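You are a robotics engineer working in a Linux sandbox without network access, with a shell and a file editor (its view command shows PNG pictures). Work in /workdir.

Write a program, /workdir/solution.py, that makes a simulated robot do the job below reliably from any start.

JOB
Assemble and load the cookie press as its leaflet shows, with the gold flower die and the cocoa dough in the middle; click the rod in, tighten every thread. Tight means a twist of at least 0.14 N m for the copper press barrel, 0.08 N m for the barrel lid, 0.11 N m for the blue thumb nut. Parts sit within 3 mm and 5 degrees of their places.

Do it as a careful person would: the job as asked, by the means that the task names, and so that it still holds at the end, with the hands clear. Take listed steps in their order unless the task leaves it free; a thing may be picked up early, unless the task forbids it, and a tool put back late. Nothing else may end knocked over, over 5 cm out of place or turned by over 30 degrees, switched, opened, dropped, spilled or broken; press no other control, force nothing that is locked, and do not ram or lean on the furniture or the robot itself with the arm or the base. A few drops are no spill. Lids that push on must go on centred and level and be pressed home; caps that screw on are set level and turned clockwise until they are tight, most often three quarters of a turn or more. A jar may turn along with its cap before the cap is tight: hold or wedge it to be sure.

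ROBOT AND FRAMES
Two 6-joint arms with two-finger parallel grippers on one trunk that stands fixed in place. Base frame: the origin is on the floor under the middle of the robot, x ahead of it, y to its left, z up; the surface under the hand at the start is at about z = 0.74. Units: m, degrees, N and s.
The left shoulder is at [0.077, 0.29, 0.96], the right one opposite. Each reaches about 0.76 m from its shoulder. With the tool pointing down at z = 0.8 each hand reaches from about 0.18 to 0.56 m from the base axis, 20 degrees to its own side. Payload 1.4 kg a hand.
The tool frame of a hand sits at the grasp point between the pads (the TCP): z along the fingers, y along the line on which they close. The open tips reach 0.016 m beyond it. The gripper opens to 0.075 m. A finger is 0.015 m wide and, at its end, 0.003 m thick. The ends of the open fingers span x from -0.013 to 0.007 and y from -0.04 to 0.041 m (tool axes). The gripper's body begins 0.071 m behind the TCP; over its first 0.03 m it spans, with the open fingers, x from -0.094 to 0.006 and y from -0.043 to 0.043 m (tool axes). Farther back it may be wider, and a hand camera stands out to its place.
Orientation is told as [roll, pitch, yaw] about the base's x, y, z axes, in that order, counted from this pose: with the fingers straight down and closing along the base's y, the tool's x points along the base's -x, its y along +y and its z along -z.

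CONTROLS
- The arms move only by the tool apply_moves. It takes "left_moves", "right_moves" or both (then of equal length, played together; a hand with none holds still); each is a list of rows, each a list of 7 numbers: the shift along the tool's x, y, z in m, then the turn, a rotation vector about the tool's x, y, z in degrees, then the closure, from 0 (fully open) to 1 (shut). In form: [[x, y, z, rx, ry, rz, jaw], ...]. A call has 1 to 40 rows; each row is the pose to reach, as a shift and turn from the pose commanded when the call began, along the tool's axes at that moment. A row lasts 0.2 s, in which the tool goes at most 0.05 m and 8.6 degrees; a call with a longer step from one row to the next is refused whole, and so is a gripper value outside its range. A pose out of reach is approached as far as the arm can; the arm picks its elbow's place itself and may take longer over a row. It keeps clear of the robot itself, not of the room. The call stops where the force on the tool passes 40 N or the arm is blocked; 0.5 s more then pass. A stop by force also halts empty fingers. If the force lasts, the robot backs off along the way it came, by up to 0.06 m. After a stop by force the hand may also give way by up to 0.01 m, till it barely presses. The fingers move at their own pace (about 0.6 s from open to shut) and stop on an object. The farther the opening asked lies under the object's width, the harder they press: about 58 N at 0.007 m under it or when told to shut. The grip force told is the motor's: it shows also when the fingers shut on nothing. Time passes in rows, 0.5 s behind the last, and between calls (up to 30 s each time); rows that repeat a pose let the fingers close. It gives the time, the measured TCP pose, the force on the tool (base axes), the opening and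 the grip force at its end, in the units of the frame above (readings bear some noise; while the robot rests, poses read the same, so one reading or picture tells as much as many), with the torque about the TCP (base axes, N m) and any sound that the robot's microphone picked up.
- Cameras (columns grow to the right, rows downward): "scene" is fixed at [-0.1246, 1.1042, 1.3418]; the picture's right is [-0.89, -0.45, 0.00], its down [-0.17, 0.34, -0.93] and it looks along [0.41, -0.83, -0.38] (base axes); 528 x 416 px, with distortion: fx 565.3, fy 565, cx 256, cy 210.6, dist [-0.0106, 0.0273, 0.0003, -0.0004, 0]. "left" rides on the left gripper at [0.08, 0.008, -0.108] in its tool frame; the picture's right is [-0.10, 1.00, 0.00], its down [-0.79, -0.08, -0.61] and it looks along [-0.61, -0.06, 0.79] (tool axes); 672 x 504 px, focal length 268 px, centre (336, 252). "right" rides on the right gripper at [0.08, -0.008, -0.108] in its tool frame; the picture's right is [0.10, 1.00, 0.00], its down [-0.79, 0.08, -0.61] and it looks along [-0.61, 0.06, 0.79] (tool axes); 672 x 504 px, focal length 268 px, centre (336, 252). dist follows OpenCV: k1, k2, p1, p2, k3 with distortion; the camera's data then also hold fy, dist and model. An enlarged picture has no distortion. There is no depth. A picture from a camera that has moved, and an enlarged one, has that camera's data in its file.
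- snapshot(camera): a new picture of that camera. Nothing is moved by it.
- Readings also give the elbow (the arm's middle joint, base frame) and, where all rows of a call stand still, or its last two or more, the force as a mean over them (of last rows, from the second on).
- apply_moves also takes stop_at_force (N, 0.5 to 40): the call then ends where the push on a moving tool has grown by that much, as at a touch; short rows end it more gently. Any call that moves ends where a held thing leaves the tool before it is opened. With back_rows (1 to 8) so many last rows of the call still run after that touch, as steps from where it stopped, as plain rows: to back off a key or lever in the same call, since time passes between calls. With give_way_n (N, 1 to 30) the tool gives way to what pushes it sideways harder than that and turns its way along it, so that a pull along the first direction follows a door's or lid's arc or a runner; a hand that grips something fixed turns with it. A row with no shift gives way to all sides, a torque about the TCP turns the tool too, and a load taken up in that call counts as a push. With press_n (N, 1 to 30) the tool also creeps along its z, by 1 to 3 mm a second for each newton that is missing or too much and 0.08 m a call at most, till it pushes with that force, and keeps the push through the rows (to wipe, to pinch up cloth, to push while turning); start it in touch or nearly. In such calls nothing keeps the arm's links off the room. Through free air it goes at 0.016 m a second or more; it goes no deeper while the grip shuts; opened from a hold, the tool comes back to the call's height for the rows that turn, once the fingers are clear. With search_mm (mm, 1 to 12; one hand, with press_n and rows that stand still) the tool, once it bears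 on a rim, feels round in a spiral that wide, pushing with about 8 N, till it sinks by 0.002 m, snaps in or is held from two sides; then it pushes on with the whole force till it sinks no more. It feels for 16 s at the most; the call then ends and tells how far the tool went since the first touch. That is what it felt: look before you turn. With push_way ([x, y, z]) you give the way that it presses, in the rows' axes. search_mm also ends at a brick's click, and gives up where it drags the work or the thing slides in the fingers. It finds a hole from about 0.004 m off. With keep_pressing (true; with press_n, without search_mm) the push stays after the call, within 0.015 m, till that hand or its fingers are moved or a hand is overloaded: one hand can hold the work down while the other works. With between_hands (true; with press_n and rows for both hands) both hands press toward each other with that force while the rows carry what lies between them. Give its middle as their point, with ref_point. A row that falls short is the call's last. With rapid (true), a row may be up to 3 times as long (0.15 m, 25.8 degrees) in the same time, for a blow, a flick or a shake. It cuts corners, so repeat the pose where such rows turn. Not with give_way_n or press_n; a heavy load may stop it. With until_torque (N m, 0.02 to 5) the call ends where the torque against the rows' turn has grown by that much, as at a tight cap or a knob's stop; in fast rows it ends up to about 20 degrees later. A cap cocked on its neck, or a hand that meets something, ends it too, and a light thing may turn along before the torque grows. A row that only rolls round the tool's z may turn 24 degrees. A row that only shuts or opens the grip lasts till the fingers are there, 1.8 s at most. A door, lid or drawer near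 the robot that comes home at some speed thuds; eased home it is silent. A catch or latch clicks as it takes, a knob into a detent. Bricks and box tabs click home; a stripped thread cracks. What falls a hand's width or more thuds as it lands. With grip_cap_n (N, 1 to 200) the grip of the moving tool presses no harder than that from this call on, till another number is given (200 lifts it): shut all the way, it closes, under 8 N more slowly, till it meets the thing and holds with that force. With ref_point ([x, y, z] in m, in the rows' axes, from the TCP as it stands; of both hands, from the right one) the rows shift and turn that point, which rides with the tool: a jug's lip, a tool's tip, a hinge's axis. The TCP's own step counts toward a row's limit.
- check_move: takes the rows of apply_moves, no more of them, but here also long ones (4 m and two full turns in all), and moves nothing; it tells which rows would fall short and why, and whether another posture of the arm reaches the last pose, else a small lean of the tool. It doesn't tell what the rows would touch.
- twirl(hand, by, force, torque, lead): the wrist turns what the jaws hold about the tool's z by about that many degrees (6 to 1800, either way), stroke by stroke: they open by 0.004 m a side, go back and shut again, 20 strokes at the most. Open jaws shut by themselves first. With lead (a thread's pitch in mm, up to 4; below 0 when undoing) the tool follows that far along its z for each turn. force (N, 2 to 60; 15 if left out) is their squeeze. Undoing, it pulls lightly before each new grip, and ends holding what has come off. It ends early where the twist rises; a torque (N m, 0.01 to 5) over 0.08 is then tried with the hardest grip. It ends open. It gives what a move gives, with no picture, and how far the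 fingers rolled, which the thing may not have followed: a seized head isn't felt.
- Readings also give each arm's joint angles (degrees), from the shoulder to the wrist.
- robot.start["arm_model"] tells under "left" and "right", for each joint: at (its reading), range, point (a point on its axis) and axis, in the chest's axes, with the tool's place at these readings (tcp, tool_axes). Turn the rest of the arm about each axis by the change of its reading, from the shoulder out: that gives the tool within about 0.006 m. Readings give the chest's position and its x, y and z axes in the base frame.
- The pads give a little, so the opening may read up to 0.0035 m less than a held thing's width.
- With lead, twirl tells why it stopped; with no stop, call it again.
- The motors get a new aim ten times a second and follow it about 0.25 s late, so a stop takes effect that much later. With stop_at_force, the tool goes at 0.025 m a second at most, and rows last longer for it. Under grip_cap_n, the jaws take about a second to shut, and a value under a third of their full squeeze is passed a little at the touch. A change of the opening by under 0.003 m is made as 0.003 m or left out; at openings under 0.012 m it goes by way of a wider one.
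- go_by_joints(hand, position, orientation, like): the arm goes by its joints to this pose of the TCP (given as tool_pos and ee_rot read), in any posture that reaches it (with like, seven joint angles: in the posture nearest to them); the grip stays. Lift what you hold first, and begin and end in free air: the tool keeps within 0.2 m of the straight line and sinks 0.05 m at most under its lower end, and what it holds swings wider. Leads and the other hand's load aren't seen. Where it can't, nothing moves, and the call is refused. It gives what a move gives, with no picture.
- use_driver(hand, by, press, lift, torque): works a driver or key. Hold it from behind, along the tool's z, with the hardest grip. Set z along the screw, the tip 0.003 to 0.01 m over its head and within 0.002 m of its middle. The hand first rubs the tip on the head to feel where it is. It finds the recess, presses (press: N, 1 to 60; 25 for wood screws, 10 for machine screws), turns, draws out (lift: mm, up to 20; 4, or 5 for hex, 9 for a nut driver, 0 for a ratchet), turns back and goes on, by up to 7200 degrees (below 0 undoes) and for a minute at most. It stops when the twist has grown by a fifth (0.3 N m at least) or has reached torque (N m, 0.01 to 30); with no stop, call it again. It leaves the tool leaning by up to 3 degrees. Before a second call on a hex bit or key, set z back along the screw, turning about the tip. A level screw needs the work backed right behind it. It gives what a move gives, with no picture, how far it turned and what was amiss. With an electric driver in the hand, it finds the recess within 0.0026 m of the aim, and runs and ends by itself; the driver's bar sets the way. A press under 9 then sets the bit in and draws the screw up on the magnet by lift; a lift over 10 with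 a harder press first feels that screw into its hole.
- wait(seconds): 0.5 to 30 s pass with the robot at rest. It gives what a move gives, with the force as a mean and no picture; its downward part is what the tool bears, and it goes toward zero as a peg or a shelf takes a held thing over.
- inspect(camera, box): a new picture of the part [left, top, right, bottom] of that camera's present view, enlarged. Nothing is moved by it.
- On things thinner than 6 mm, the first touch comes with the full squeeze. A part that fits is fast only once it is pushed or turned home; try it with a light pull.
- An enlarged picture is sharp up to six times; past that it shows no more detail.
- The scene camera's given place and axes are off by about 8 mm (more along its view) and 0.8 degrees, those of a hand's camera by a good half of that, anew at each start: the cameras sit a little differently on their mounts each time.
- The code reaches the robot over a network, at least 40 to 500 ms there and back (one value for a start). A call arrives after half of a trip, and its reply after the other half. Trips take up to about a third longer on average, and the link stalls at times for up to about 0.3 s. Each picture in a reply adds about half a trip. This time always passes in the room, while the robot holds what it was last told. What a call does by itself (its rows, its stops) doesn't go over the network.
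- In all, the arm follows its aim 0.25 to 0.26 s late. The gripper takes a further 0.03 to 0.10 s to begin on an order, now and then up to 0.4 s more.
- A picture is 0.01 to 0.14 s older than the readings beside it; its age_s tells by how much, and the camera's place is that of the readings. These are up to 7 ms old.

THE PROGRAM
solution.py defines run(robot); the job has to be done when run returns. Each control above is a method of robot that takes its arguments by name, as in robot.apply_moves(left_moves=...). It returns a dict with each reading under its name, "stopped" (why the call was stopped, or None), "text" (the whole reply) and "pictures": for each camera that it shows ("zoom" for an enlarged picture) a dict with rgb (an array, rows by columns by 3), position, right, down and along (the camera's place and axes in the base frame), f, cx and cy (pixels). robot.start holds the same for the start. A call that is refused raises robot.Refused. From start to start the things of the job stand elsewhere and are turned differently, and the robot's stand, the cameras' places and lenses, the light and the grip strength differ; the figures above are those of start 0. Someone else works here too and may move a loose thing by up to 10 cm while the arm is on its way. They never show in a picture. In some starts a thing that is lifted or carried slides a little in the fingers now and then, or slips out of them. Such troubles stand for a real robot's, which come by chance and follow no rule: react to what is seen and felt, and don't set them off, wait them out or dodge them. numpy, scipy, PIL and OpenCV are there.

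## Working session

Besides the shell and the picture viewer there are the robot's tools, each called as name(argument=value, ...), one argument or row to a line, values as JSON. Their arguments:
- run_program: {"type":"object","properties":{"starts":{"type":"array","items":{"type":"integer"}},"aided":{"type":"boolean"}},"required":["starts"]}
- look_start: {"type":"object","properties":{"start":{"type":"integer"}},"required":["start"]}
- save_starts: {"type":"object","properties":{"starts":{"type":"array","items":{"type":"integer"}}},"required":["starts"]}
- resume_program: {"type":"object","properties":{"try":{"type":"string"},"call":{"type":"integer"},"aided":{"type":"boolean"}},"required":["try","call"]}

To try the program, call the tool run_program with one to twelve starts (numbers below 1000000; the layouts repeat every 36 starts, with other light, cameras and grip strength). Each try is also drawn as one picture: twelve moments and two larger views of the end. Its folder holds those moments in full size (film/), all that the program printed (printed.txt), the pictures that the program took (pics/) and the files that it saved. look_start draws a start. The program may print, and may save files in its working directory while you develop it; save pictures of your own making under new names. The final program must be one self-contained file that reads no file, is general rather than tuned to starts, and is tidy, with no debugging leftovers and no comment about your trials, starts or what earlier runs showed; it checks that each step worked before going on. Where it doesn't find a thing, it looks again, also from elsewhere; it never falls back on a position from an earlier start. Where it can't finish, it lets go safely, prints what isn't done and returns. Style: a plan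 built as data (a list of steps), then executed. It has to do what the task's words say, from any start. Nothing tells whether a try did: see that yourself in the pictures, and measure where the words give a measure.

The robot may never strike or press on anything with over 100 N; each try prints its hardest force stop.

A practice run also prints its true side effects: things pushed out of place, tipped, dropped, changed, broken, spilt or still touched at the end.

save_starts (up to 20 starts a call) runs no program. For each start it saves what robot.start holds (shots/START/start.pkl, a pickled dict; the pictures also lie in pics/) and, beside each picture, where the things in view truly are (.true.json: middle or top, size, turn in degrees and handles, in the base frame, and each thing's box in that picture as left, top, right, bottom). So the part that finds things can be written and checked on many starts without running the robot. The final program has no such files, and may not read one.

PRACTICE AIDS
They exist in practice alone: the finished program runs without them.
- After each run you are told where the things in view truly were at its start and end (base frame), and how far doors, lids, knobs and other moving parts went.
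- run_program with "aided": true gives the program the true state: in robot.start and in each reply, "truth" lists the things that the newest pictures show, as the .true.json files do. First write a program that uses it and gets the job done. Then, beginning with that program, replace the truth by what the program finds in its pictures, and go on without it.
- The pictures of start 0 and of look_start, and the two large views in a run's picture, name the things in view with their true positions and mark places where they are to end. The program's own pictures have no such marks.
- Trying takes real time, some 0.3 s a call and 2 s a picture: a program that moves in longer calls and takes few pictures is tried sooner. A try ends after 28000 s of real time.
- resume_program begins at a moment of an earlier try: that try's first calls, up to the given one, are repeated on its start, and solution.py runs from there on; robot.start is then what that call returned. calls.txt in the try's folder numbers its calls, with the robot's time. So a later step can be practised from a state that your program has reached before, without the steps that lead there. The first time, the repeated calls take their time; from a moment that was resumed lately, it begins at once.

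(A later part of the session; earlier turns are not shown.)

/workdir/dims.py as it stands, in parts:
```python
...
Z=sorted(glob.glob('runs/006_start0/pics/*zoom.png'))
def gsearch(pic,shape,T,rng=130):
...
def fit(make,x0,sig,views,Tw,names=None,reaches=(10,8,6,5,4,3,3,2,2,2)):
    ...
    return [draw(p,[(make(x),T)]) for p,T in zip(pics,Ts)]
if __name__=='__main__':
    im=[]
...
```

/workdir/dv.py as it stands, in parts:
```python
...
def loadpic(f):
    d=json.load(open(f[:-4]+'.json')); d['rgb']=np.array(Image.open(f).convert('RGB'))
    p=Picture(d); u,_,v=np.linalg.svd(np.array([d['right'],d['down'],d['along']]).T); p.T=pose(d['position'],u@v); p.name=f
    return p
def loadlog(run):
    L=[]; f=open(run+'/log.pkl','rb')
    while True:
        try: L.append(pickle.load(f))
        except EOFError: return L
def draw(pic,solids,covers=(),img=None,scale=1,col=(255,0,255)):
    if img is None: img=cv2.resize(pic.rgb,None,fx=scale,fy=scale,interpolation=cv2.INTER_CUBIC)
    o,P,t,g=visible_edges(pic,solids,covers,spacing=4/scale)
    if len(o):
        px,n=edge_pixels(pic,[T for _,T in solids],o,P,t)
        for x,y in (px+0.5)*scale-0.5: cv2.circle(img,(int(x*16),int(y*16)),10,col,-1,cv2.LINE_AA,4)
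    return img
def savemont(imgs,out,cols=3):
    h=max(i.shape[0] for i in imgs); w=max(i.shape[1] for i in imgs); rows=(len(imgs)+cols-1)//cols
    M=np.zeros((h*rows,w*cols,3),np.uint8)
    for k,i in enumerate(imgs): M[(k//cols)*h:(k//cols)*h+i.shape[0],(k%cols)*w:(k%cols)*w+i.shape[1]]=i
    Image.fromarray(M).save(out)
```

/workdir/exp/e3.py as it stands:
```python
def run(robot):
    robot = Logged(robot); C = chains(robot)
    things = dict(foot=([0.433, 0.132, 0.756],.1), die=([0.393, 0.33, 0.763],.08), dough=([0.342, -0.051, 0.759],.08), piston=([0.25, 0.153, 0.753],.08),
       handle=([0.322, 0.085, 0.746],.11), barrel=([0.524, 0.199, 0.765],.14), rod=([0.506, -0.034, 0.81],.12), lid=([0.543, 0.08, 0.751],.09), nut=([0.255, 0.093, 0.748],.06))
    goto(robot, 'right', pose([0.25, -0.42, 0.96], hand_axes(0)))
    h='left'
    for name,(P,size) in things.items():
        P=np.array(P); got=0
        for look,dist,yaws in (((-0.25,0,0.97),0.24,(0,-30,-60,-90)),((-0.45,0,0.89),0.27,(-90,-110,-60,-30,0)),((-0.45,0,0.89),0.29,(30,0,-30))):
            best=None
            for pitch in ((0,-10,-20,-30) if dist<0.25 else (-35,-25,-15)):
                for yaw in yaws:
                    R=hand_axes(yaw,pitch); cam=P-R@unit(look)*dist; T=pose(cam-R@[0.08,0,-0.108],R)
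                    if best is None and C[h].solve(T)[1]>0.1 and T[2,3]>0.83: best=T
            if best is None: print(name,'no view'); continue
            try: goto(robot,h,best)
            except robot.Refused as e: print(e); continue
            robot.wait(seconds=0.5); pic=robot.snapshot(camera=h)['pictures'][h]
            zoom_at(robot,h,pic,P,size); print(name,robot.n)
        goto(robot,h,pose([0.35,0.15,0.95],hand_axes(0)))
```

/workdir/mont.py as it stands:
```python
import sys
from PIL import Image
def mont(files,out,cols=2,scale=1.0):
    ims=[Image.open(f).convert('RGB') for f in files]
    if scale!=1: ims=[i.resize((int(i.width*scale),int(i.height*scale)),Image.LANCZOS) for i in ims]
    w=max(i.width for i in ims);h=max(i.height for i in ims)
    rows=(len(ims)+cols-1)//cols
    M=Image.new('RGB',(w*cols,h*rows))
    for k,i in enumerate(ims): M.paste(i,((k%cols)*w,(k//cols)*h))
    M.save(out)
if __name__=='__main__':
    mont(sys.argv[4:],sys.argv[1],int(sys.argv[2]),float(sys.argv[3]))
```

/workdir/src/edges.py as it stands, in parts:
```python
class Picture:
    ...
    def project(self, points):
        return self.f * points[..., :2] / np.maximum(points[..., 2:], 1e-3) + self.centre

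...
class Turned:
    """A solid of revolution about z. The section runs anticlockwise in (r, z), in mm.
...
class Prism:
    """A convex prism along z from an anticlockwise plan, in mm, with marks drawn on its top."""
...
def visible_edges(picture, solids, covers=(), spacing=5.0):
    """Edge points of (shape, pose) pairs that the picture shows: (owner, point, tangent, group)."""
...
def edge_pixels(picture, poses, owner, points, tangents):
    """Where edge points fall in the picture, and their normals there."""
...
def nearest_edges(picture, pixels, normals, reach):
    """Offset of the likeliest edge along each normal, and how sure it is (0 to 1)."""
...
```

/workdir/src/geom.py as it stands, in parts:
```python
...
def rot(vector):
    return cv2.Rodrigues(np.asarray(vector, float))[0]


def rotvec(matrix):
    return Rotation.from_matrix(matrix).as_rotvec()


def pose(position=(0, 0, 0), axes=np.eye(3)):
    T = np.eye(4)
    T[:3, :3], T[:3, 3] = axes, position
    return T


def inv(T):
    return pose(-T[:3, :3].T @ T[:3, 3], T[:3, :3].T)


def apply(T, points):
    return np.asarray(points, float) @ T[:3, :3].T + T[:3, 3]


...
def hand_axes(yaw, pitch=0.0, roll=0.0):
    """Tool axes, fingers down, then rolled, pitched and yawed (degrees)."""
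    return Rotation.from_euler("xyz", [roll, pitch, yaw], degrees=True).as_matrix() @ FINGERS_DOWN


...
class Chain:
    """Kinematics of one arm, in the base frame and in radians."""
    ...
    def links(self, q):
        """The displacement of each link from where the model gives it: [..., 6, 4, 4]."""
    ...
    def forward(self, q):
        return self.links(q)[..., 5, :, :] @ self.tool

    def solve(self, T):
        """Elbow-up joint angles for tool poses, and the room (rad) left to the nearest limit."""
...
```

View /workdir/v/a.png

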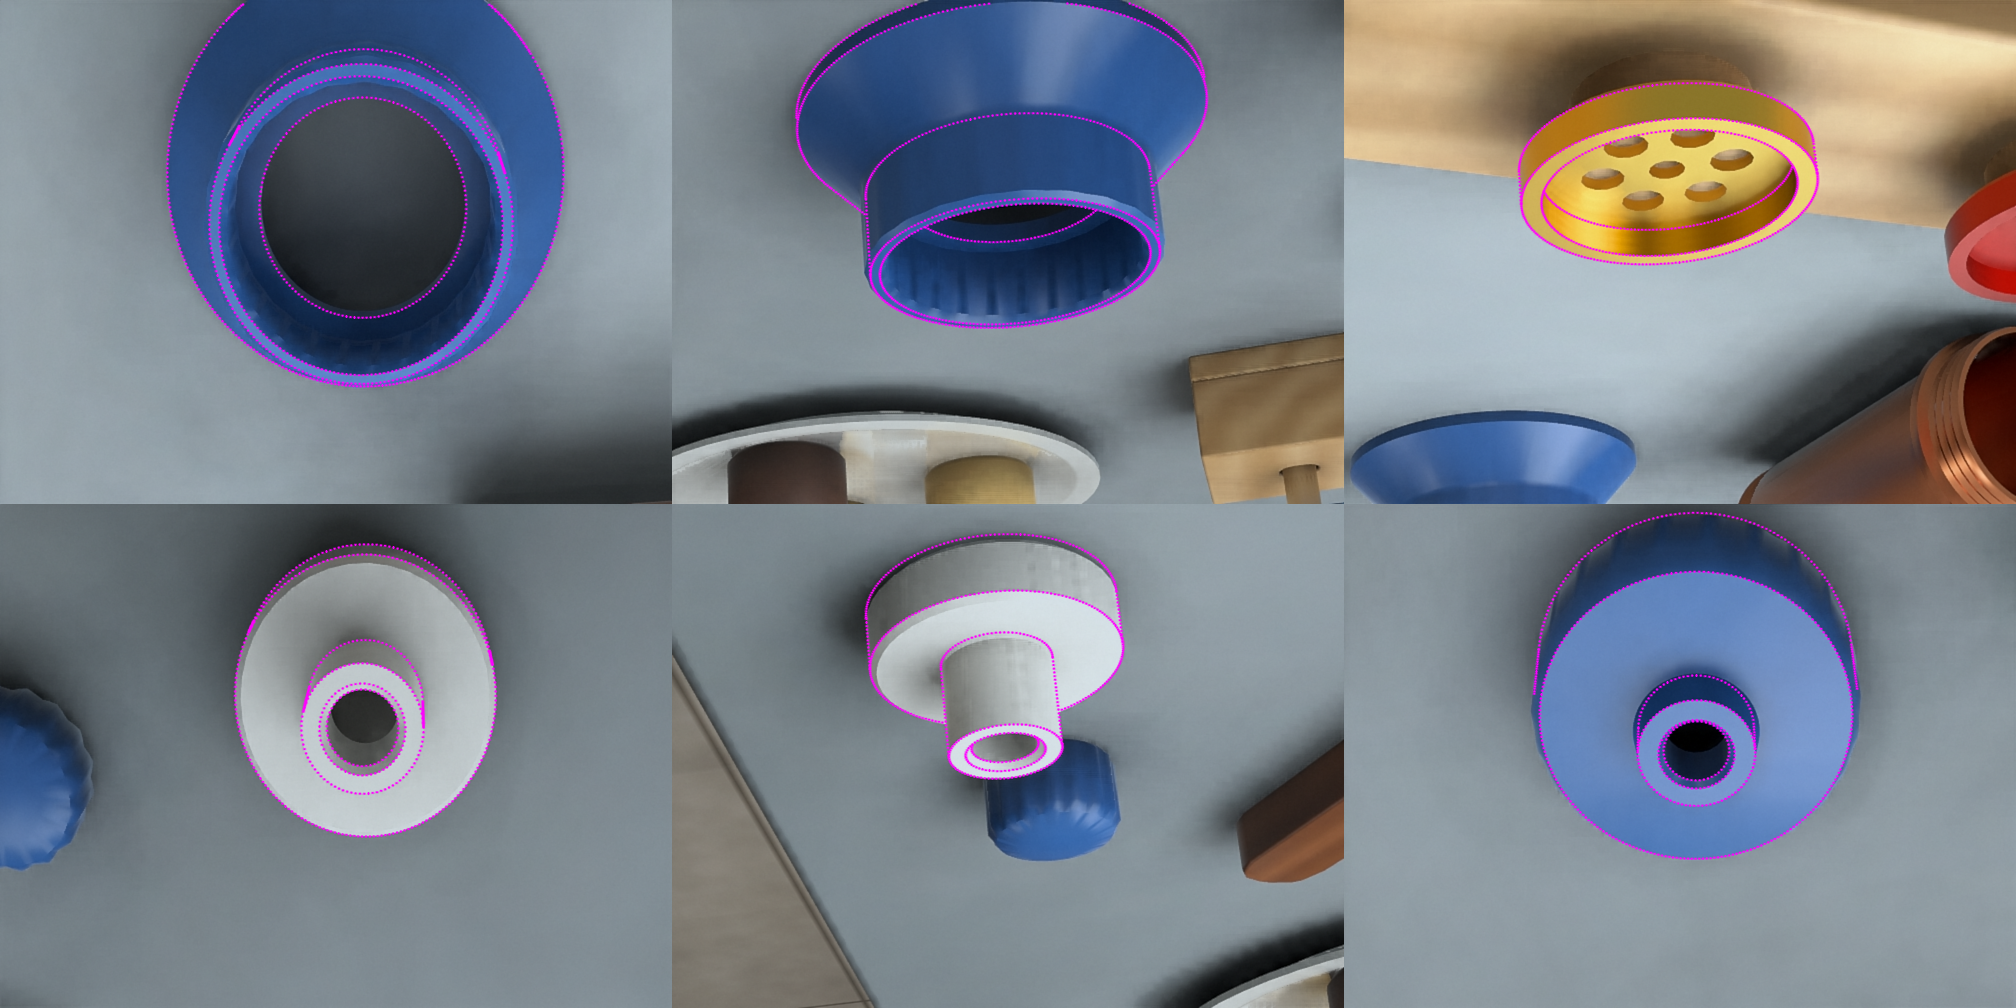

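```bash
cd /workdir; cat > dims2.py <<'E'
from dims import *
im=[]
foot=lambda x:Turned([(39,0),(x[0],0),(x[0],x[1]),(x[8],x[3]),(x[8],x[9]),(x[2],x[4]),(x[5],x[4]),(x[10],x[11]),(x[10],x[6]),(x[7],x[6]),(x[7],x[12]),(25,x[12])],[1,2,4,5,6,7,9,10],[2,3])
im+=fit(foot,[40,2.93,27.5,16.4,33,25.7,17,20,28.4,32,24.7,32,14],[.001,1,1,2,1,1,3,1,.3,.3,.3,.3,1],[0,1,2],pose([0.433,0.132,0.74]))[1:2]
pis=lambda x:Turned([(0,0),(x[9],0),(x[0],x[10]),(x[0],x[7]),(x[8],x[1]),(x[2],x[1]),(x[2],x[3]),(x[4],x[3]),(x[5],x[6]),(x[5],10),(0,10)],[2,3,4,5,6,7,8],[2,5])
im+=fit(pis,[20.5,10,9,26,6.3,5.3,25,9.2,19.7,19.5,1.2],[.001,1,1,.01,1,1,1,.5,.5,.001,1],[9,10],pose([0.25,0.153,0.74]))[1:]
lid=lambda x:Turned([(25,0),(x[0],0),(x[0],x[7]),(x[8],x[1]),(x[2],x[1]),(x[2],x[3]),(x[4],x[3]),(x[5],x[6]),(x[5],12),(25,12)],[1,3,4,5,6,7],[1,4])
im+=fit(lid,[28.3,15,10,22,6.5,5.6,21,14,27],[1,1,.001,1,1,1,1,1,1],[20,21,22],pose([0.543,0.08,0.74]))[2:]
do=lambda x:Turned([(0,0),(x[1],0),(x[0],x[2]),(x[0],x[3]),(x[4],x[5]),(x[6],x[7]),(0,30)],[2,3,4],[2,3])
im+=fit(do,[19.5,18,1.5,26,17.5,28.5,10,29.7],[.001,.001,1,1,.5,.5,.001,.001],[6,7,8],pose([0.342,-0.051,0.7437]))[:2]
nut=lambda x:Turned([(0,0),(x[0],0),(x[0],x[1]),(x[2],x[3]),(0,17)],[1,2,3],[1,2])
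im+=fit(nut,[12.7,13,10,16],[.001,1,1,1],[23,24],pose([0.255,0.093,0.74]))[1:]
bar=lambda x:Turned([(x[0],0),(x[1],0),(x[1],x[2]),(x[3],x[2]),(x[3],x[4]),(x[5],x[4]),(x[5],x[6]),(x[7],x[6]),(x[7],x[8]),(x[9],x[8])],[0,1,3,4,8,9],[5,3])
R=rot([np.radians(88.5),0,0]); T=pose(np.array([0.524,0.199,0.765])-R@[0,0,0.056],R)
im+=fit(bar,[21.5,23.7,10,26.5,13,23.5,102,23.9,112,21.5],[1,1,1,.3,1,1,.001,1,.001,1],[14,15,16],T)[1:]
def han(x):
    a=np.radians(np.linspace(-90,90,9)); e=np.stack([x[0]-x[1]+x[1]*np.cos(a),x[1]*np.sin(a)],1); s=x[3]
    return Prism(np.vstack([e,-e]),0,x[2],marks=[[(s,s),(-s,s),(-s,-s),(s,-s)]])
im+=fit(han,[44,10,12,4.5],[.001,1,1,1],[11,12,13],pose([0.322,0.085,0.74],rot([0,0,np.radians(58)])))[:1]
savemont([cv2.resize(i,None,fx=.85,fy=.85,interpolation=cv2.INTER_AREA) for i in im],'v/a.png',3)
E
time python3 dims2.py 2>&1 | cut -c1-230
```

```text
x [40.     2.938 27.527 15.556 33.031 25.74  17.023 19.948 28.579 31.991 24.496 31.499 12.972] 
 sd [0.001 0.043 0.021 0.243 0.049 0.021 0.068 0.029 0.023 0.056 0.03  0.066 0.077]
   {1: (0.3, 0.8), 2: (0.1, 1.0), 4: (0.4, 0.4), 5: (0.1, 0.9), 6: (0.1, 1.0), 7: (0.4, 0.4), 9: (0.3, 0.6), 10: (0.1, 0.9), 103: (0.7, 0.4)} dist ratio 0.988
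   {1: (0.1, 0.9), 2: (0.1, 0.9), 4: (0.3, 0.7), 5: (0.1, 0.9), 6: (0.1, 0.7), 7: (0.3, 0.4), 9: (0.2, 0.9), 10: (0.1, 0.8), 102: (0.2, 0.6), 103: (0.3, 0.8)} dist ratio 0.986
   {1: (0.1, 1.0), 2: (0.1, 0.9), 4: (0.3, 0.7), 5: (0.2, 0.8), 6: (0.2, 0.9), 7: (0.3, 0.5), 9: (0.2, 0.6), 10: (0.1, 0.5), 102: (0.1, 0.9), 103: (0.2, 0.8)} dist ratio 0.991
x [20.5   10.918  9.075 26.     6.373  5.342 24.943  9.884 19.48  19.5    1.399] 
 sd [0.001 0.056 0.021 0.01  0.035 0.034 0.08  0.06  0.025 0.001 0.078]
   {2: (0.2, 0.9), 3: (0.1, 0.9), 4: (0.2, 0.6), 5: (0.2, 0.7), 6: (0.2, 0.8), 7: (0.1, 0.7), 8: (0.1, 0.9), 102: (0.2, 0.9), 105: (0.3, 0.6)} dist ratio 0.993
   {2: (0.2, 0.9), 3: (0.1, 0.9), 4: (0.1, 0.6), 5: (0.1, 0.7), 6: (0.2, 0.8), 7: (0.1, 0.6), 8: (0.1, 0.9), 102: (0.3, 0.7), 105: (0.4, 0.4)} dist ratio 0.985
x [28.137 15.367 10.    22.363  6.503  5.596 21.333 14.    26.908] 
 sd [0.09  0.077 0.001 0.087 0.039 0.041 0.101 1.    0.073]
   {1: (0.7, 0.2), 3: (0.2, 0.9), 4: (2.1, 0.0), 5: (0.1, 0.9), 6: (0.2, 0.8), 7: (0.2, 0.9), 101: (0.5, 0.5), 104: (0.5, 0.3)} dist ratio 0.988
   {1: (0.3, 0.3), 3: (0.1, 0.7), 4: (0.8, 0.2), 5: (0.2, 0.5), 6: (0.1, 0.7), 7: (0.1, 1.0), 101: (1.3, 0.1), 104: (0.9, 0.1)} dist ratio 0.982
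   {1: (0.4, 0.5), 3: (0.1, 0.9), 4: (0.9, 0.2), 5: (0.2, 0.4), 6: (0.2, 0.8), 7: (0.1, 1.0), 101: (1.5, 0.1), 104: (1.0, 0.1)} dist ratio 0.983
x [19.5   18.     1.591 25.138 18.313 28.693 10.    29.7  ] 
 sd [0.001 0.001 0.417 0.444 0.049 0.41  0.001 0.001]
   {2: (0.2, 0.6), 3: (0.2, 0.5), 4: (0.4, 0.2), 102: (0.2, 0.9), 103: (0.0, 1.0)} dist ratio 0.981
   {2: (0.4, 0.5), 3: (0.3, 0.1), 4: (0.3, 0.3), 102: (0.1, 0.9), 103: (1.5, 0.0)} dist ratio 0.988
   {2: (0.6, 0.3), 3: (0.4, 0.1), 4: (0.5, 0.4), 102: (0.1, 0.9), 103: (1.0, 0.2)} dist ratio 0.989
x [12.7   12.529 10.946 15.428] 
 sd [0.001 0.148 0.073 0.152]
   {1: (0.6, 0.3), 2: (0.6, 0.3), 3: (0.6, 0.1), 101: (0.4, 0.6)} dist ratio 0.983
   {1: (0.3, 0.4), 2: (0.4, 0.2), 3: (0.3, 0.4), 101: (0.5, 0.4), 102: (0.4, 0.5)} dist ratio 0.971
x [ 22.004  23.391  11.271  26.569  14.301  23.685 102.     23.068 112.     23.05 ] 
 sd [0.087 0.092 0.119 0.087 0.124 0.047 0.001 0.104 0.001 0.105]
   {3: (0.4, 0.4), 4: (0.2, 0.8), 8: (0.2, 0.8), 9: (0.2, 0.8), 103: (0.4, 0.7), 105: (0.2, 0.8)} dist ratio 0.974
   {0: (0.3, 0.4), 1: (0.4, 0.5), 3: (0.3, 0.7), 4: (0.4, 0.3), 8: (0.6, 0.2), 9: (0.5, 0.2), 103: (0.3, 0.8), 105: (0.2, 0.7)} dist ratio 0.990
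   {1: (0.5, 0.3), 3: (0.4, 0.5), 4: (0.5, 0.4), 8: (0.3, 0.6), 9: (0.3, 0.6), 103: (0.8, 0.2), 105: (0.6, 0.2)} dist ratio 1.017
Traceback (most recent call last):
  File "/workdir/dims2.py", line 19, in <module>
    im+=fit(han,[44,10,12,4.5],[.001,1,1,1],[11,12,13],pose([0.322,0.085,0.74],rot([0,0,np.radians(58)])))[:1]
        ~~~^^^^^^^^^^^^^^^^^^^^^^^^^^^^^^^^^^^^^^^^^^^^^^^^^^^^^^^^^^^^^^^^^^^^^^^^^^^^^^^^^^^^^^^^^^^^^^^
  File "/workdir/dims.py", line 33, in fit
    o=np.zeros(keep.sum(),int); px,n=edge_pixels(p,[T],o,P[keep],t[keep]); off,w=nearest_edges(p,px,n,reach)
                                                                                 ~~~~~~~~~~~~~^^^^^^^^^^^^^^
  File "<string>", line 152, in nearest_edges
  File "<string>", line 33, in contrast
  File "<string>", line 28, in sample
cv2.error: OpenCV(4.12.0) /io/opencv/modules/imgproc/src/imgwarp.cpp:1703: error: (-215:Assertion failed) !_map1.empty() in function 'remap'

real	0m25.470s
user	0m25.775s
sys	0m0.295s
```

View /workdir/v/a.png

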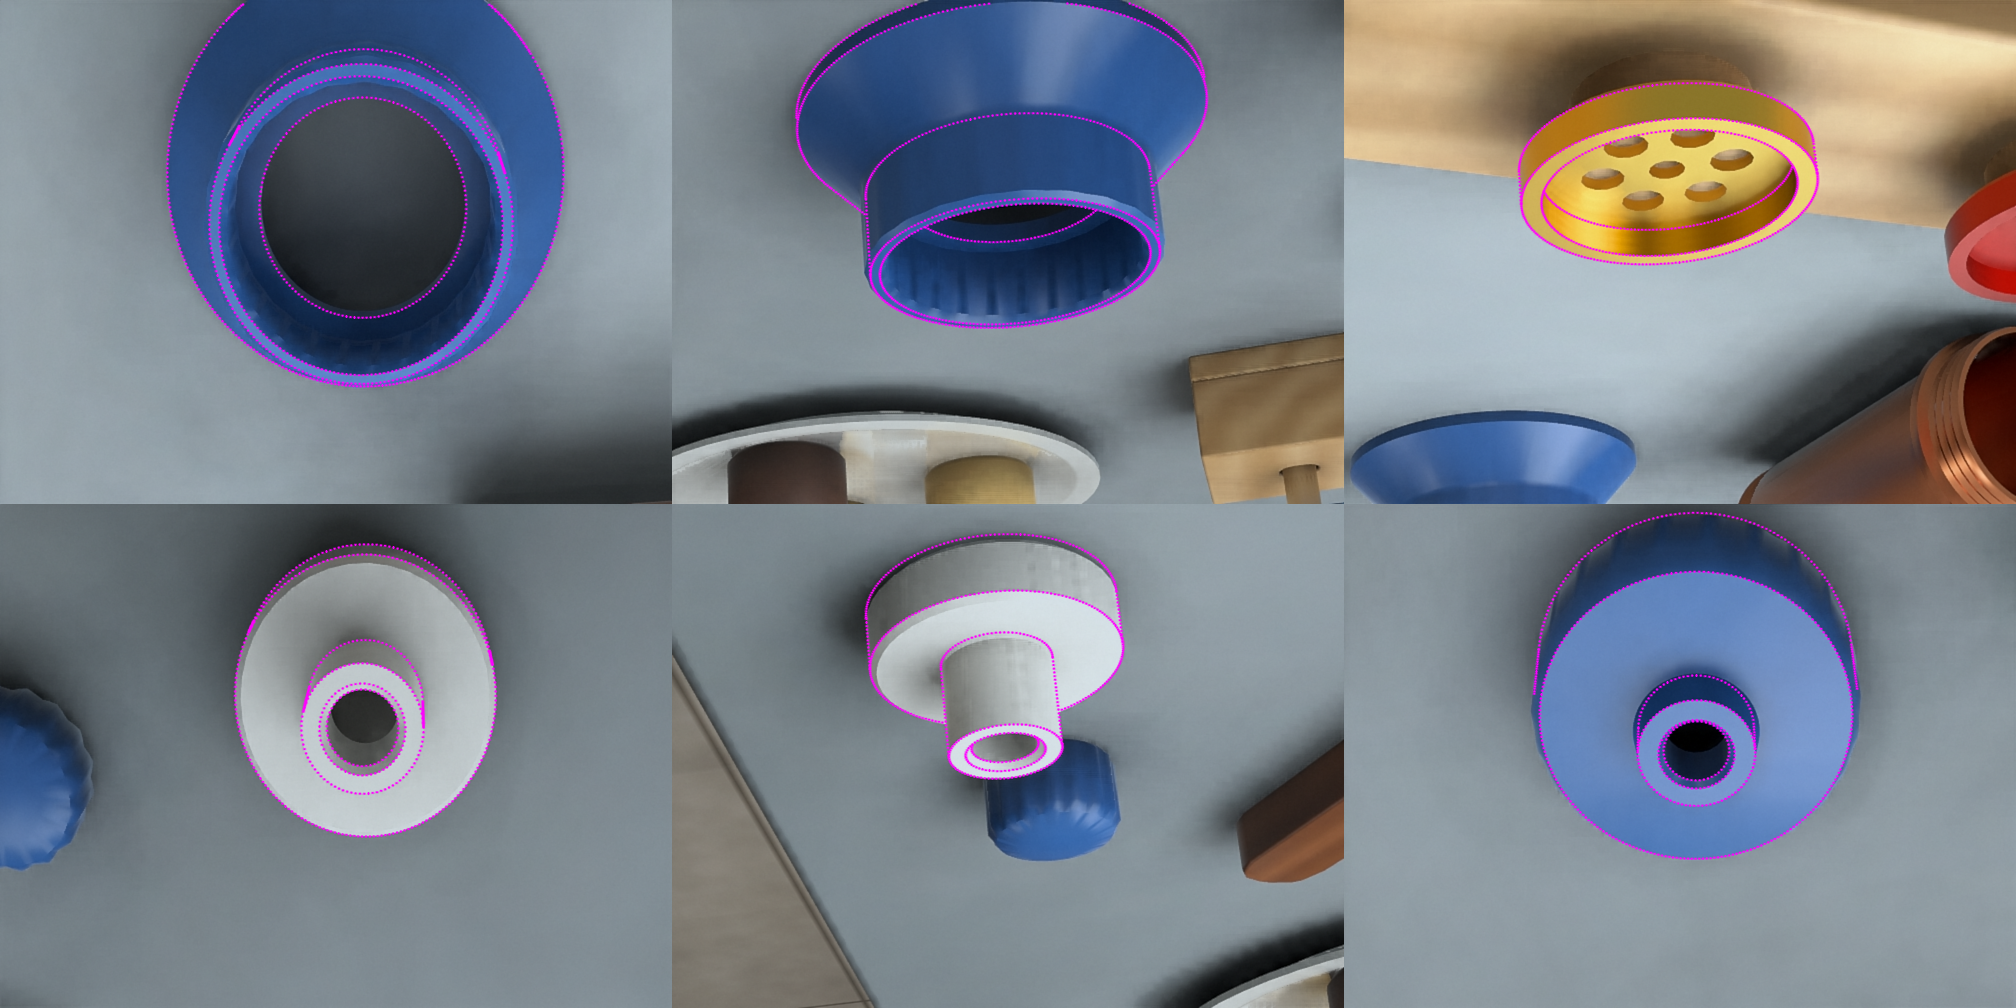

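```bash
cd /workdir; python3 - <<'E'
s=open('dims2.py').read()
s=s.replace("im+=fit(foot","#im+=fit(foot").replace("im+=fit(pis","#im+=fit(pis")
s=s.replace("def han(x):","savemont([cv2.resize(i,None,fx=.7,fy=.7,interpolation=cv2.INTER_AREA) for i in im],'v/a.png',3)\ndef han(x):")
open('dims2.py','w').write(s)
E
cat > t3.py <<'E'
from dims import *
def han(x):
    a=np.radians(np.linspace(-90,90,9)); e=np.stack([x[0]-x[1]+x[1]*np.cos(a),x[1]*np.sin(a)],1); s=x[3]
    return Prism(np.vstack([e,-e]),0,x[2],marks=[[(s,s),(-s,s),(-s,-s),(s,-s)]])
Tw=pose([0.322,0.085,0.74],rot([0,0,np.radians(58)]))
im=[]
for v in (11,12,13):
    p=loadpic(Z[v]); sh=han([44,10,12,4.5]); T=gsearch(p,sh,inv(p.T)@Tw); im.append(cv2.resize(draw(p,[(sh,T)]),None,fx=.7,fy=.7,interpolation=cv2.INTER_AREA))
savemont(im,'v/b.png')
E
python3 t3.py; python3 dims2.py >/dev/null 2>&1; python3 mont.py v/c.png 1 1 v/a.png v/b.png
```

```text
(no output)
```

View /workdir/v/c.png

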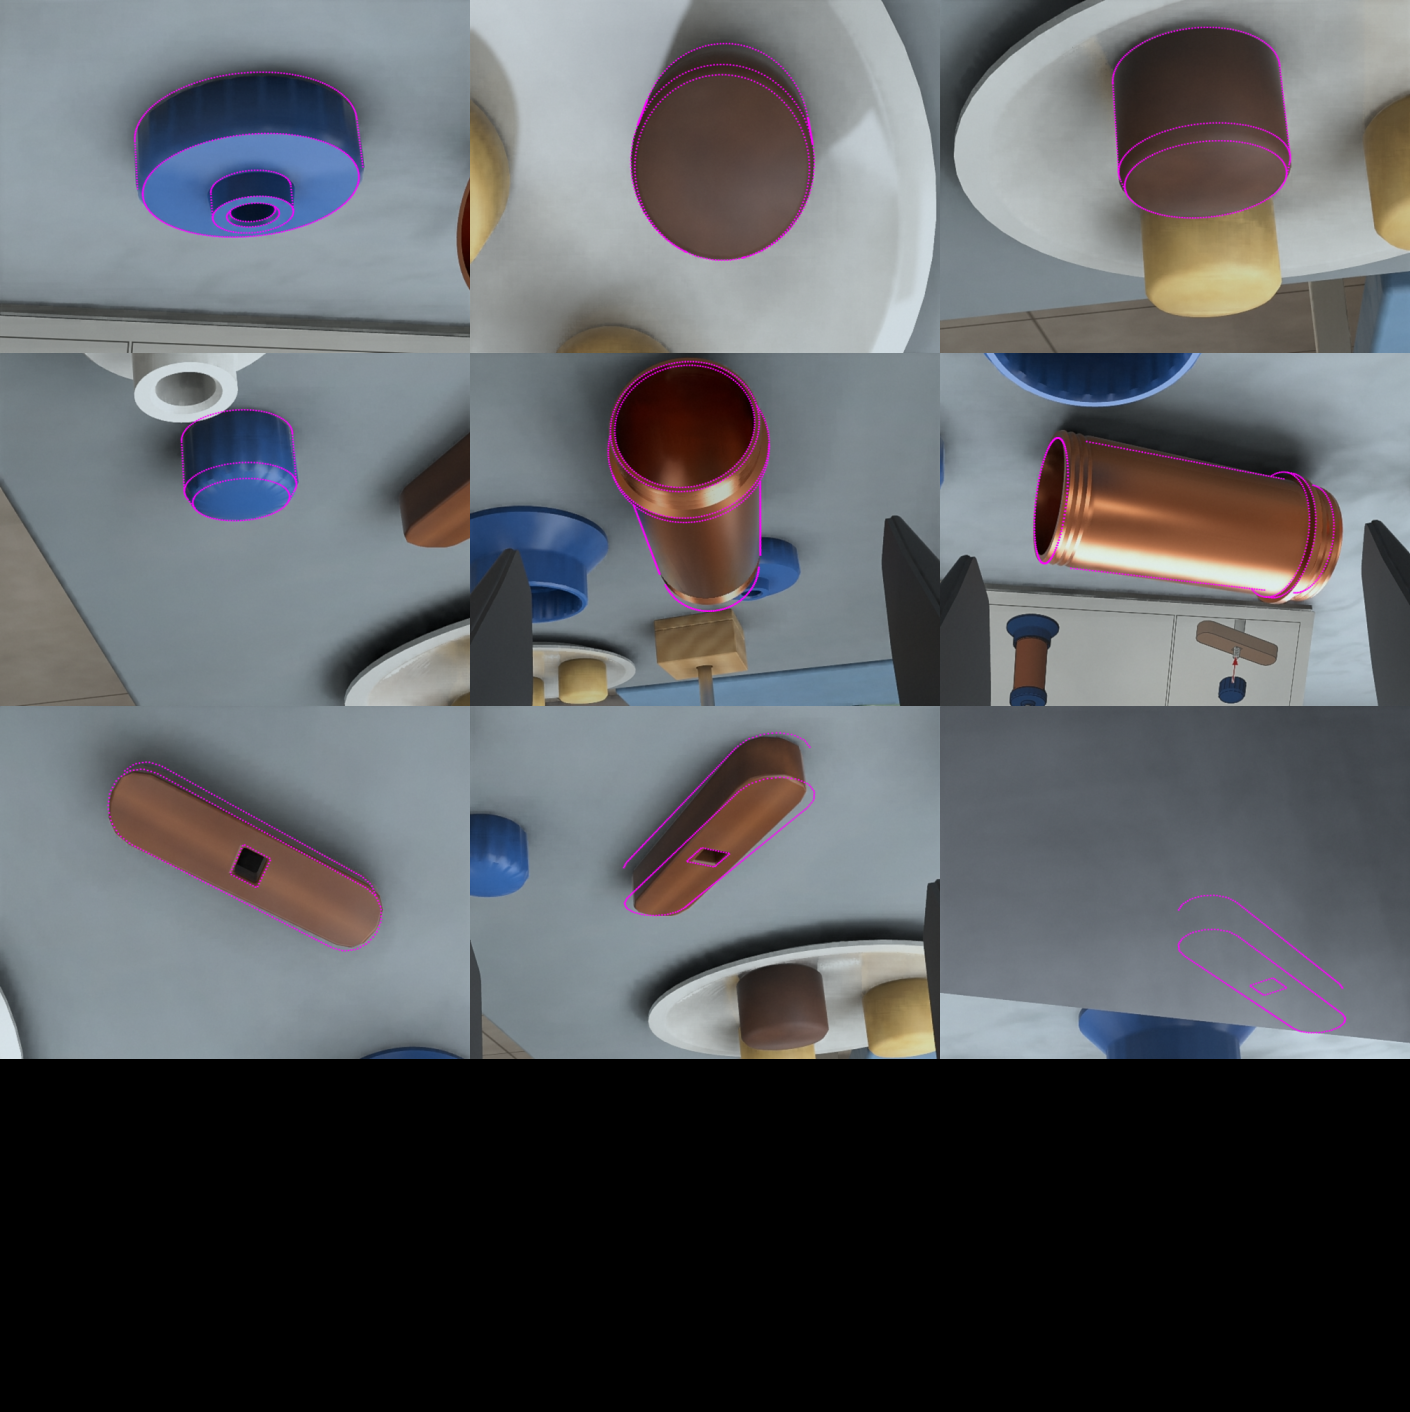

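```bash
cd /workdir; cat > src/shapes.py <<'E'


def bar_plan(length, width):
    a = np.radians(np.linspace(-90, 90, 9))
    end = np.stack([(length - width) / 2 + width / 2 * np.cos(a), width / 2 * np.sin(a)], 1)
    return np.vstack([end, -end])


def square(side):
    return np.array([(1, 1), (-1, 1), (-1, -1), (1, -1)]) * side / 2


FOOT = Turned([(39, 0), (40, 0), (40, 3), (28.5, 15.6), (28.5, 32), (27.5, 33), (25.7, 33), (24.5, 31.5), (24.5, 17),
               (20, 17), (20, 13), (25, 13)], [1, 2, 5, 6, 9, 10], [2, 3])
DIE = Turned([(0, 0), (22.5, 0), (23.5, 1), (23.5, 6.8), (20.3, 6.8), (20.3, 1.9), (0, 1.9)], [2, 3, 4, 5], [2])
DOUGH = Turned([(0, 0), (18, 0), (19.5, 1.6), (19.5, 25.2), (18.3, 28.6), (10, 29.7), (0, 30)], [2, 3, 4], [2])
PISTON = Turned([(0, 0), (19.5, 0), (20.5, 1.4), (20.5, 10), (19.5, 11), (9, 11), (9, 26), (6.35, 26), (5.3, 25), (5.3, 11),
                 (0, 11)], [2, 3, 4, 6, 7, 8], [2, 5])
LID = Turned([(25, 0), (28.2, 0), (28.2, 14), (26.9, 15.4), (10, 15.4), (10, 22.4), (6.5, 22.4), (5.6, 21.4), (5.6, 12),
              (25, 12)], [1, 3, 4, 5, 6, 7], [1, 4])
NUT = Turned([(0, 0), (12.7, 0), (12.7, 12.6), (11, 15.4), (6, 16.7), (0, 17)], [1, 2, 3], [1])
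E
cat > camfit.py <<'E'
from dv import *
exec(open('src/shapes.py').read())
W=[(FOOT,pose([0.433,0.132,0.74])),(LID,pose([0.543,0.08,0.74])),(PISTON,pose([0.25,0.153,0.74])),(NUT,pose([0.255,0.093,0.74])),
(DIE,pose([0.393,0.33,0.76])),(DIE,pose([0.313,0.327,0.76])),(DIE,pose([0.473,0.334,0.76])),(DOUGH,pose([0.402,-0.089,0.7437])),(DOUGH,pose([0.342,-0.051,0.7437])),(DOUGH,pose([0.34,-0.122,0.7437]))]
def block(p,h):
    m=np.zeros((504,672),np.uint8); P=np.array([(250,185),(285,185),(290,350),(395,350),(390,185),(425,185),(600,330),(600,504),(110,504),(110,330)])
    if h=='right': P[:,0]=672-P[:,0]
    cv2.fillPoly(m,[P],1); p.blocked=m>0
def camfit(p):
    gx=cv2.Sobel(p.smooth,cv2.CV_32F,1,0)/8; gy=cv2.Sobel(p.smooth,cv2.CV_32F,0,1)/8
    k=(gx**2+gy**2).sum(-1); c2=((gx**2-gy**2).sum(-1))/(k+36); s2=(2*(gx*gy).sum(-1))/(k+36)
    c2=cv2.GaussianBlur(c2,(0,0),1); s2=cv2.GaussianBlur(s2,(0,0),1)
    C=p.T; obs=[]; rng=40; Cp=np.pad(c2,rng+2);S=np.pad(s2,rng+2)
    for sh,T in W:
        T2=inv(C)@T; o,P,t,g=visible_edges(p,[(sh,T2)],spacing=2)
        if len(o)<40: continue
        px,n=edge_pixels(p,[T2],o,P,t); acc=0
        for (x,y),(a,b) in zip(np.rint(px).astype(int),n): acc=acc+Cp[y+2:y+2*rng+3,x+2:x+2*rng+3]*(a*a-b*b)+S[y+2:y+2*rng+3,x+2:x+2*rng+3]*(2*a*b)
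        j,i=np.unravel_index(acc.argmax(),acc.shape); c=apply(T,[0,0,sh.height/2]); obs.append((c,p.project(apply(inv(C),c))+[i-rng,j-rng]))
    if len(obs)<4: return None
    X=np.array([o[0] for o in obs]); U=np.array([o[1] for o in obs])
    f=lambda x:np.r_[(p.project(apply(inv(C@pose(x[:3],rot(x[3:]))),X))-U).ravel(),x[:3]/0.01]
    x=np.zeros(6)
    for fs in (10,2): x=optimize.least_squares(f,x,loss='cauchy',f_scale=fs,x_scale=0.01).x
    C=C@pose(x[:3],rot(x[3:]))
    for reach in (4,3,2,2,2,2):
        sol=[(sh,inv(C)@T) for sh,T in W]; o,P,t,g=visible_edges(p,sol,spacing=2); Ts=np.array([T for _,T in sol])
        px,n=edge_pixels(p,Ts,o,P,t); off,w=nearest_edges(p,px,n,reach); w=w/(1+(off/(0.25*reach))**2)
        J=np.stack([((edge_pixels(p,inv(pose(e[:3],rot(e[3:])))@Ts,o,P,t)[0]-px)*n).sum(1)/1e-6 for e in np.eye(6)*1e-6],1)
        H=J.T@(w[:,None]*J); d=np.linalg.solve(H,J.T@(w*off)); C=C@pose(d[:3],rot(d[3:]))
    return C,w.mean(),np.sqrt(np.diag(np.linalg.inv(H))),len(np.unique(o))
if __name__=='__main__':
  for run in sys.argv[1:]:
    L=loadlog(run); out=[]
    snaps=[(L[i-1][3],L[i][2]['camera'],L[i-2][2]) for i in range(len(L)) if L[i][1]=='snapshot']
    files=[f for f in sorted(glob.glob(run+'/pics/*.png')) if '000_' not in f and 'zoom' not in f]
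    for (r,h,cmd),f in zip(snaps,files):
        p=loadpic(f); block(p,h); res=camfit(p)
        if res is None: continue
        out.append((h,r,cmd,p.T)+res)
    pickle.dump(out,open(run+'/cams.pkl','wb'))
    for h,r,cmd,T,C,w,sd,n in out[::6]: print(h,(C[:3,3]-T[:3,3])*1000,np.degrees(rotvec(C[:3,:3]@T[:3,:3].T)),'%.2f'%w,n,sd[:3]*1000)
E
time python3 camfit.py runs/005_start0 runs/005_start36
```

```text
left [ 1.604  1.631 -1.122] [-1.163 -1.721 -2.307] 0.40 7 [0.362 0.531 0.26 ]
left [-14.489   0.31    5.282] [-0.613 -3.278 -0.098] 0.22 6 [0.463 0.663 0.302]
left [ 3.715  0.655 -1.403] [-0.833  0.533 -1.737] 0.51 7 [0.381 0.425 0.226]
left [ 0.179  4.862 -1.059] [-1.309 -2.398 -1.406] 0.43 7 [0.394 0.537 0.301]
left [-0.407 -7.479 -7.527] [-0.712  1.307 -1.578] 0.57 7 [0.332 0.399 0.17 ]
left [ 0.658 10.808 -2.549] [-1.614 -1.026 -1.901] 0.46 6 [0.889 0.763 0.466]
right [ 5.774 -4.49  -2.238] [-1.943 -1.314  2.603] 0.44 7 [0.257 0.331 0.171]
right [-6.864 -1.92  -6.62 ] [-1.941 -0.221  3.028] 0.51 5 [0.795 0.691 0.38 ]
right [-4.495 -3.062 -8.755] [-2.287 -1.666  2.737] 0.42 10 [0.256 0.387 0.141]
right [10.065 -1.078  0.859] [-2.331 -1.964  2.226] 0.44 6 [0.576 0.335 0.207]
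right [-2.84  -5.191 -3.459] [-2.149 -0.357  2.858] 0.44 5 [0.379 0.953 0.399]
right [-7.446  0.01  -7.067] [-1.921 -0.844  2.694] 0.48 5 [0.736 0.599 0.404]
left [-5.552  6.325 -2.893] [-0.804 -1.306 -2.683] 0.48 7 [0.303 0.45  0.181]
left [-4.079  5.851 -2.962] [-0.697 -2.17  -2.411] 0.49 6 [0.315 0.387 0.181]
left [-6.25   3.492 -1.848] [-0.24   0.665 -1.847] 0.48 7 [0.434 0.428 0.225]
left [-9.04   4.893 -0.233] [-1.578 -2.226 -1.998] 0.49 8 [0.369 0.475 0.265]
left [ 1.371  0.918 -1.962] [-0.264  0.788 -1.982] 0.50 7 [0.403 0.459 0.177]
left [-11.217  -4.2     4.618] [-0.433 -1.802 -2.384] 0.47 7 [0.995 0.798 0.411]
right [-0.264 -5.066 -6.073] [-2.361 -2.111  2.558] 0.46 7 [0.238 0.33  0.172]
right [-7.544  2.991 -9.306] [-2.557  0.184  3.028] 0.50 5 [0.778 0.707 0.366]
right [ -8.228   1.154 -11.402] [-2.938 -1.66   2.861] 0.47 10 [0.233 0.362 0.128]
right [ 6.08  -4.037 -4.307] [-2.273 -2.858  2.185] 0.47 6 [0.566 0.308 0.204]
right [-6.436 -2.212 -7.832] [-2.773 -0.388  2.932] 0.44 5 [0.386 0.939 0.377]
right [-8.098  3.542 -9.505] [-2.223 -0.576  3.052] 0.48 5 [0.722 0.613 0.372]
real	0m31.921s
user	0m31.512s
sys	0m0.447s
```

```bash
cd /workdir; cat > errm.py <<'E'
from dv import *
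def tool_of(r, h): return pose(r[h + '_tool_pos'], hand_axes(*r[h + '_ee_rot'][::-1]))
for run in sys.argv[1:]:
    L=loadlog(run); d=L[0][3]; chest=pose(d['chest position'],np.array(d['chest axes']).T)
    D=pickle.load(open(run+'/cams.pkl','rb'))
    for h in ('left','right'):
        c=Chain(d['arm_model'][h],chest); E=[e for e in D if e[0]==h and e[5]>0.38 and e[7]>=5]
        M=np.mean([inv(tool_of(e[1],h))@e[3] for e in E],0); u,_,v=np.linalg.svd(M[:3,:3]); M[:3,:3]=u@v
        q=np.array([c.solve(e[3]@inv(M))[0] for e in E]); C=np.array([e[4] for e in E])
        qc=np.array([c.solve(pose(e[2]['position'],hand_axes(*e[2]['orientation'][::-1])))[0] for e in E])
        print(run,h,len(E),'mount',M[:3,3],M[:3,:3].T.ravel())
        print(' cmd-read rms',np.degrees((qc-q).std(0)),'mean',np.degrees((qc-q).mean(0)),'max',np.degrees(np.abs(qc-q).max(0)))
        Lk=c.links(q)
        # gravity torque proxies
        def tau(q):
            Lk=c.links(q); pts=[(1,(c.points[1]+c.points[2])/2,1.4),(2,(c.points[2]+c.points[3])/2,1.0),(3,(c.points[3]+c.wrist)/2,.45),(4,c.wrist,.4),(5,apply(c.tool,[-0.035,0,-0.1]),.9)]
            out=np.zeros(q.shape)
            for j in range(6):
                ax=Lk[:,j,:3,:3]@c.axes[j]; p=Lk[:,j,:3,:3]@c.points[j]+Lk[:,j,:3,3]
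                for k,P,m in pts:
                    if k>=j: out[:,j]+=(np.cross(Lk[:,k,:3,:3]@P+Lk[:,k,:3,3]-p,[0,0,-9.81*m])*ax).sum(1)
            return out
        t=tau(q); sg=np.sign(qc-q)
        def model(x,mode):
            dq=x[:6]+0*q
            if mode>=1: dq=dq+x[12:18]*t
            if mode>=2: dq=dq+x[18:24]*np.tanh(t/0.03)*[0,0,0,1,1,1]+x[24:30]*sg
            if mode>=3: dq=dq+x[30:36]*(q-q.mean(0))
            return c.forward(q+dq)@M@pose(x[6:9],rot(x[9:12]))
        def res(x,mode):
            P=model(x,mode); dR=Rotation.from_matrix(C[:,:3,:3]@P[:,:3,:3].transpose(0,2,1)).as_rotvec()
            a=np.array([0,0,0.25,1]); return ((C@a)-(P@a))[:,:3],dR
        for mode in range(4):
            f=lambda x:np.r_[res(x,mode)[0].ravel()/0.001,res(x,mode)[1].ravel()/0.004,x/0.05]
            x=optimize.least_squares(f,np.zeros(36),loss='soft_l1').x; a,b=res(x,mode)
            print(' mode',mode,'pos rms mm',a.std(0)*1000,'rot',np.degrees(b.std(0)),'\n    dq',np.degrees(x[:6]),'mount',x[6:9]*1000,np.degrees(x[9:12]))
            if mode>=1: print('    ',np.degrees(x[12:12+6*[0,1,3,4][mode]]))
        x=optimize.least_squares(lambda x:np.r_[res(x,1)[0].ravel()/0.001,res(x,1)[1].ravel()/0.004,x/0.05],np.zeros(36),loss='soft_l1').x
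        qt=c.solve(C@inv(M@pose(x[6:9],rot(x[9:12]))))[0]
        pickle.dump((q,qt,t,qc),open(f'{run}/q_{h}.pkl','wb'))
E
python3 errm.py runs/005_start0 runs/005_start36
```

```text
runs/005_start0 left 34 mount [ 0.08   0.008 -0.107] [-0.098  0.995  0.    -0.786 -0.077 -0.613 -0.61  -0.06   0.79 ]
 cmd-read rms [0.191 0.697 0.615 0.39  0.444 0.398] mean [ 0.018  0.056 -0.109  0.058 -0.005 -0.044] max [0.325 0.929 0.946 0.779 0.702 0.651]
 mode 0 pos rms mm [0.914 0.897 1.652] rot [0.316 0.283 0.159] 
    dq [-0.068 -0.99   1.795 -1.786 -1.074 -1.015] mount [2.009 6.266 3.281] [-0.24  -0.997  0.471]
 mode 1 pos rms mm [0.905 0.783 1.336] rot [0.339 0.26  0.16 ] 
    dq [-0.066 -2.256  0.463 -1.564 -1.103 -1.009] mount [2.025 5.218 4.7  ] [-0.227 -0.933  0.508]
     [0.    0.125 0.215 0.345 0.374 0.922]
 mode 2 pos rms mm [0.91  0.615 1.306] rot [0.336 0.241 0.107] 
    dq [-0.015 -2.064  0.395 -1.807 -1.094 -0.992] mount [2.17  6.127 3.667] [-0.251 -0.932  0.489]
     [ 0.     0.117  0.253 -0.075  0.123  0.091 -0.     0.     0.     0.108  0.032 -0.02  -0.099 -0.1   -0.096 -0.028 -0.048 -0.021]
 mode 3 pos rms mm [0.862 0.544 1.311] rot [0.327 0.231 0.11 ] 
    dq [-0.005 -1.451  1.405 -1.89  -1.076 -0.99 ] mount [2.238 6.167 3.706] [-0.277 -0.937  0.483]
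     [ 0.     0.045  0.076  0.464 -0.415  0.028 -0.    -0.     0.     0.084  0.044  0.078 -0.133 -0.1   -0.092 -0.047 -0.068 -0.021  0.289  0.294 -0.224  0.381 -0.087  0.049]
runs/005_start0 right 34 mount [ 0.08  -0.008 -0.108] [ 0.098  0.995  0.001 -0.786  0.078 -0.613 -0.61   0.059  0.79 ]
 cmd-read rms [0.17  0.869 0.815 0.572 0.402 0.3  ] mean [-0.038  0.062 -0.374  0.141  0.008 -0.035] max [0.386 2.008 2.866 1.612 0.721 0.575]
 mode 0 pos rms mm [1.323 1.259 1.07 ] rot [0.362 0.387 0.168] 
    dq [ 0.31   0.776 -0.916  0.849  1.604 -1.539] mount [-3.354 -3.452 -1.163] [ 0.118  0.722 -1.244]
 mode 1 pos rms mm [1.322 1.211 0.884] rot [0.348 0.388 0.172] 
    dq [ 0.359  0.948 -3.381  0.792  1.691 -1.518] mount [-3.555 -3.386 -1.147] [ 0.112  0.73  -1.212]
     [-0.    -0.011  0.405  0.367 -0.584 -0.539]
 mode 2 pos rms mm [1.113 0.857 0.828] rot [0.36  0.368 0.158] 
    dq [ 0.346  0.971 -2.804  0.726  1.665 -1.525] mount [-3.437 -3.15  -1.758] [ 0.091  0.722 -1.228]
     [ 0.    -0.004  0.302  0.256 -1.304  0.053 -0.     0.     0.     0.044  0.119 -0.044 -0.113 -0.048  0.015 -0.01  -0.012  0.007]
 mode 3 pos rms mm [0.85  0.738 0.754] rot [0.393 0.345 0.177] 
    dq [ 0.338  1.617 -4.004  1.008  1.699 -1.553] mount [-3.49  -3.778 -1.577] [-0.023  0.759 -1.225]
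     [-0.    -0.041  0.415  0.588 -1.645  0.024 -0.    -0.     0.     0.039  0.088 -0.169 -0.111 -0.067 -0.006  0.004 -0.003  0.045 -0.294  1.122  0.895  0.854 -0.695 -0.096]
runs/005_start36 left 36 mount [ 0.08   0.008 -0.108] [-0.097  0.995 -0.    -0.787 -0.077 -0.612 -0.609 -0.06   0.791]
 cmd-read rms [0.196 0.685 0.568 0.333 0.474 0.407] mean [-0.    -0.046 -0.039 -0.077 -0.026 -0.098] max [0.409 0.976 0.821 0.687 0.796 0.774]
 mode 0 pos rms mm [0.904 0.901 1.551] rot [0.433 0.263 0.169] 
    dq [-0.013 -1.057  1.684 -1.738 -1.021 -1.208] mount [ 2.253 -1.131 -4.316] [ 0.056 -0.823  0.803]
 mode 1 pos rms mm [0.927 0.847 1.147] rot [0.438 0.234 0.163] 
    dq [-0.03  -2.153  0.813 -1.51  -1.058 -1.21 ] mount [ 2.296 -2.175 -2.986] [ 0.059 -0.775  0.844]
     [-0.     0.111  0.123  0.485  0.145  1.549]
 mode 2 pos rms mm [0.837 0.842 1.136] rot [0.438 0.227 0.128] 
    dq [-0.019 -2.032  0.83  -1.63  -1.053 -1.204] mount [ 2.35  -1.658 -3.634] [ 0.027 -0.777  0.834]
     [ 0.     0.107  0.134  0.109 -0.151 -0.025 -0.     0.     0.     0.087  0.031  0.059 -0.078 -0.043 -0.05  -0.043 -0.05  -0.026]
 mode 3 pos rms mm [0.777 0.814 1.139] rot [0.432 0.221 0.137] 
    dq [-0.026 -1.885  1.602 -1.663 -1.036 -1.209] mount [ 2.369 -1.752 -3.499] [-0.006 -0.778  0.839]
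     [-0.     0.089 -0.005  0.497 -0.694 -0.097  0.     0.    -0.     0.068  0.028  0.163 -0.1   -0.038 -0.044 -0.058 -0.06  -0.048  0.227 -0.051 -0.15   0.25  -0.185  0.071]
runs/005_start36 right 34 mount [ 0.079 -0.008 -0.108] [ 0.097  0.995 -0.    -0.787  0.077 -0.612 -0.609  0.06   0.791]
 cmd-read rms [0.18  0.836 0.766 0.588 0.367 0.295] mean [ 0.025 -0.209  0.191 -0.099  0.093  0.022] max [0.543 1.318 1.711 1.277 0.656 0.626]
 mode 0 pos rms mm [1.452 1.155 1.02 ] rot [0.432 0.352 0.161] 
    dq [ 0.41   0.652 -0.565  0.665  1.786 -1.544] mount [ 0.131 -7.666 -1.081] [ 0.165  0.351 -1.678]
 mode 1 pos rms mm [1.503 1.174 0.894] rot [0.39  0.339 0.162] 
    dq [ 0.448  0.292 -2.709  0.619  1.838 -1.529] mount [ 0.034 -8.134 -0.118] [ 0.207  0.35  -1.658]
     [-0.     0.019  0.362  0.529 -0.12  -1.138]
 mode 2 pos rms mm [1.133 0.96  0.789] rot [0.402 0.334 0.143] 
    dq [ 0.478  0.411 -2.303  0.533  1.824 -1.527] mount [-0.112 -7.906 -0.96 ] [ 0.211  0.347 -1.657]
     [ 0.     0.02   0.279  0.405 -0.484  0.084  0.    -0.    -0.     0.058  0.087 -0.127 -0.116 -0.042  0.034  0.008  0.016 -0.006]
 mode 3 pos rms mm [0.945 0.906 0.686] rot [0.406 0.329 0.156] 
    dq [ 0.471  0.518 -2.736  0.499  1.796 -1.548] mount [-0.16  -8.081 -1.026] [ 0.204  0.357 -1.673]
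     [ 0.     0.025  0.296  1.024  0.096  0.065  0.    -0.    -0.     0.065  0.066 -0.228 -0.11  -0.067  0.012  0.024  0.009  0.029 -0.158  0.884  1.004  1.29   0.107 -0.093]
```

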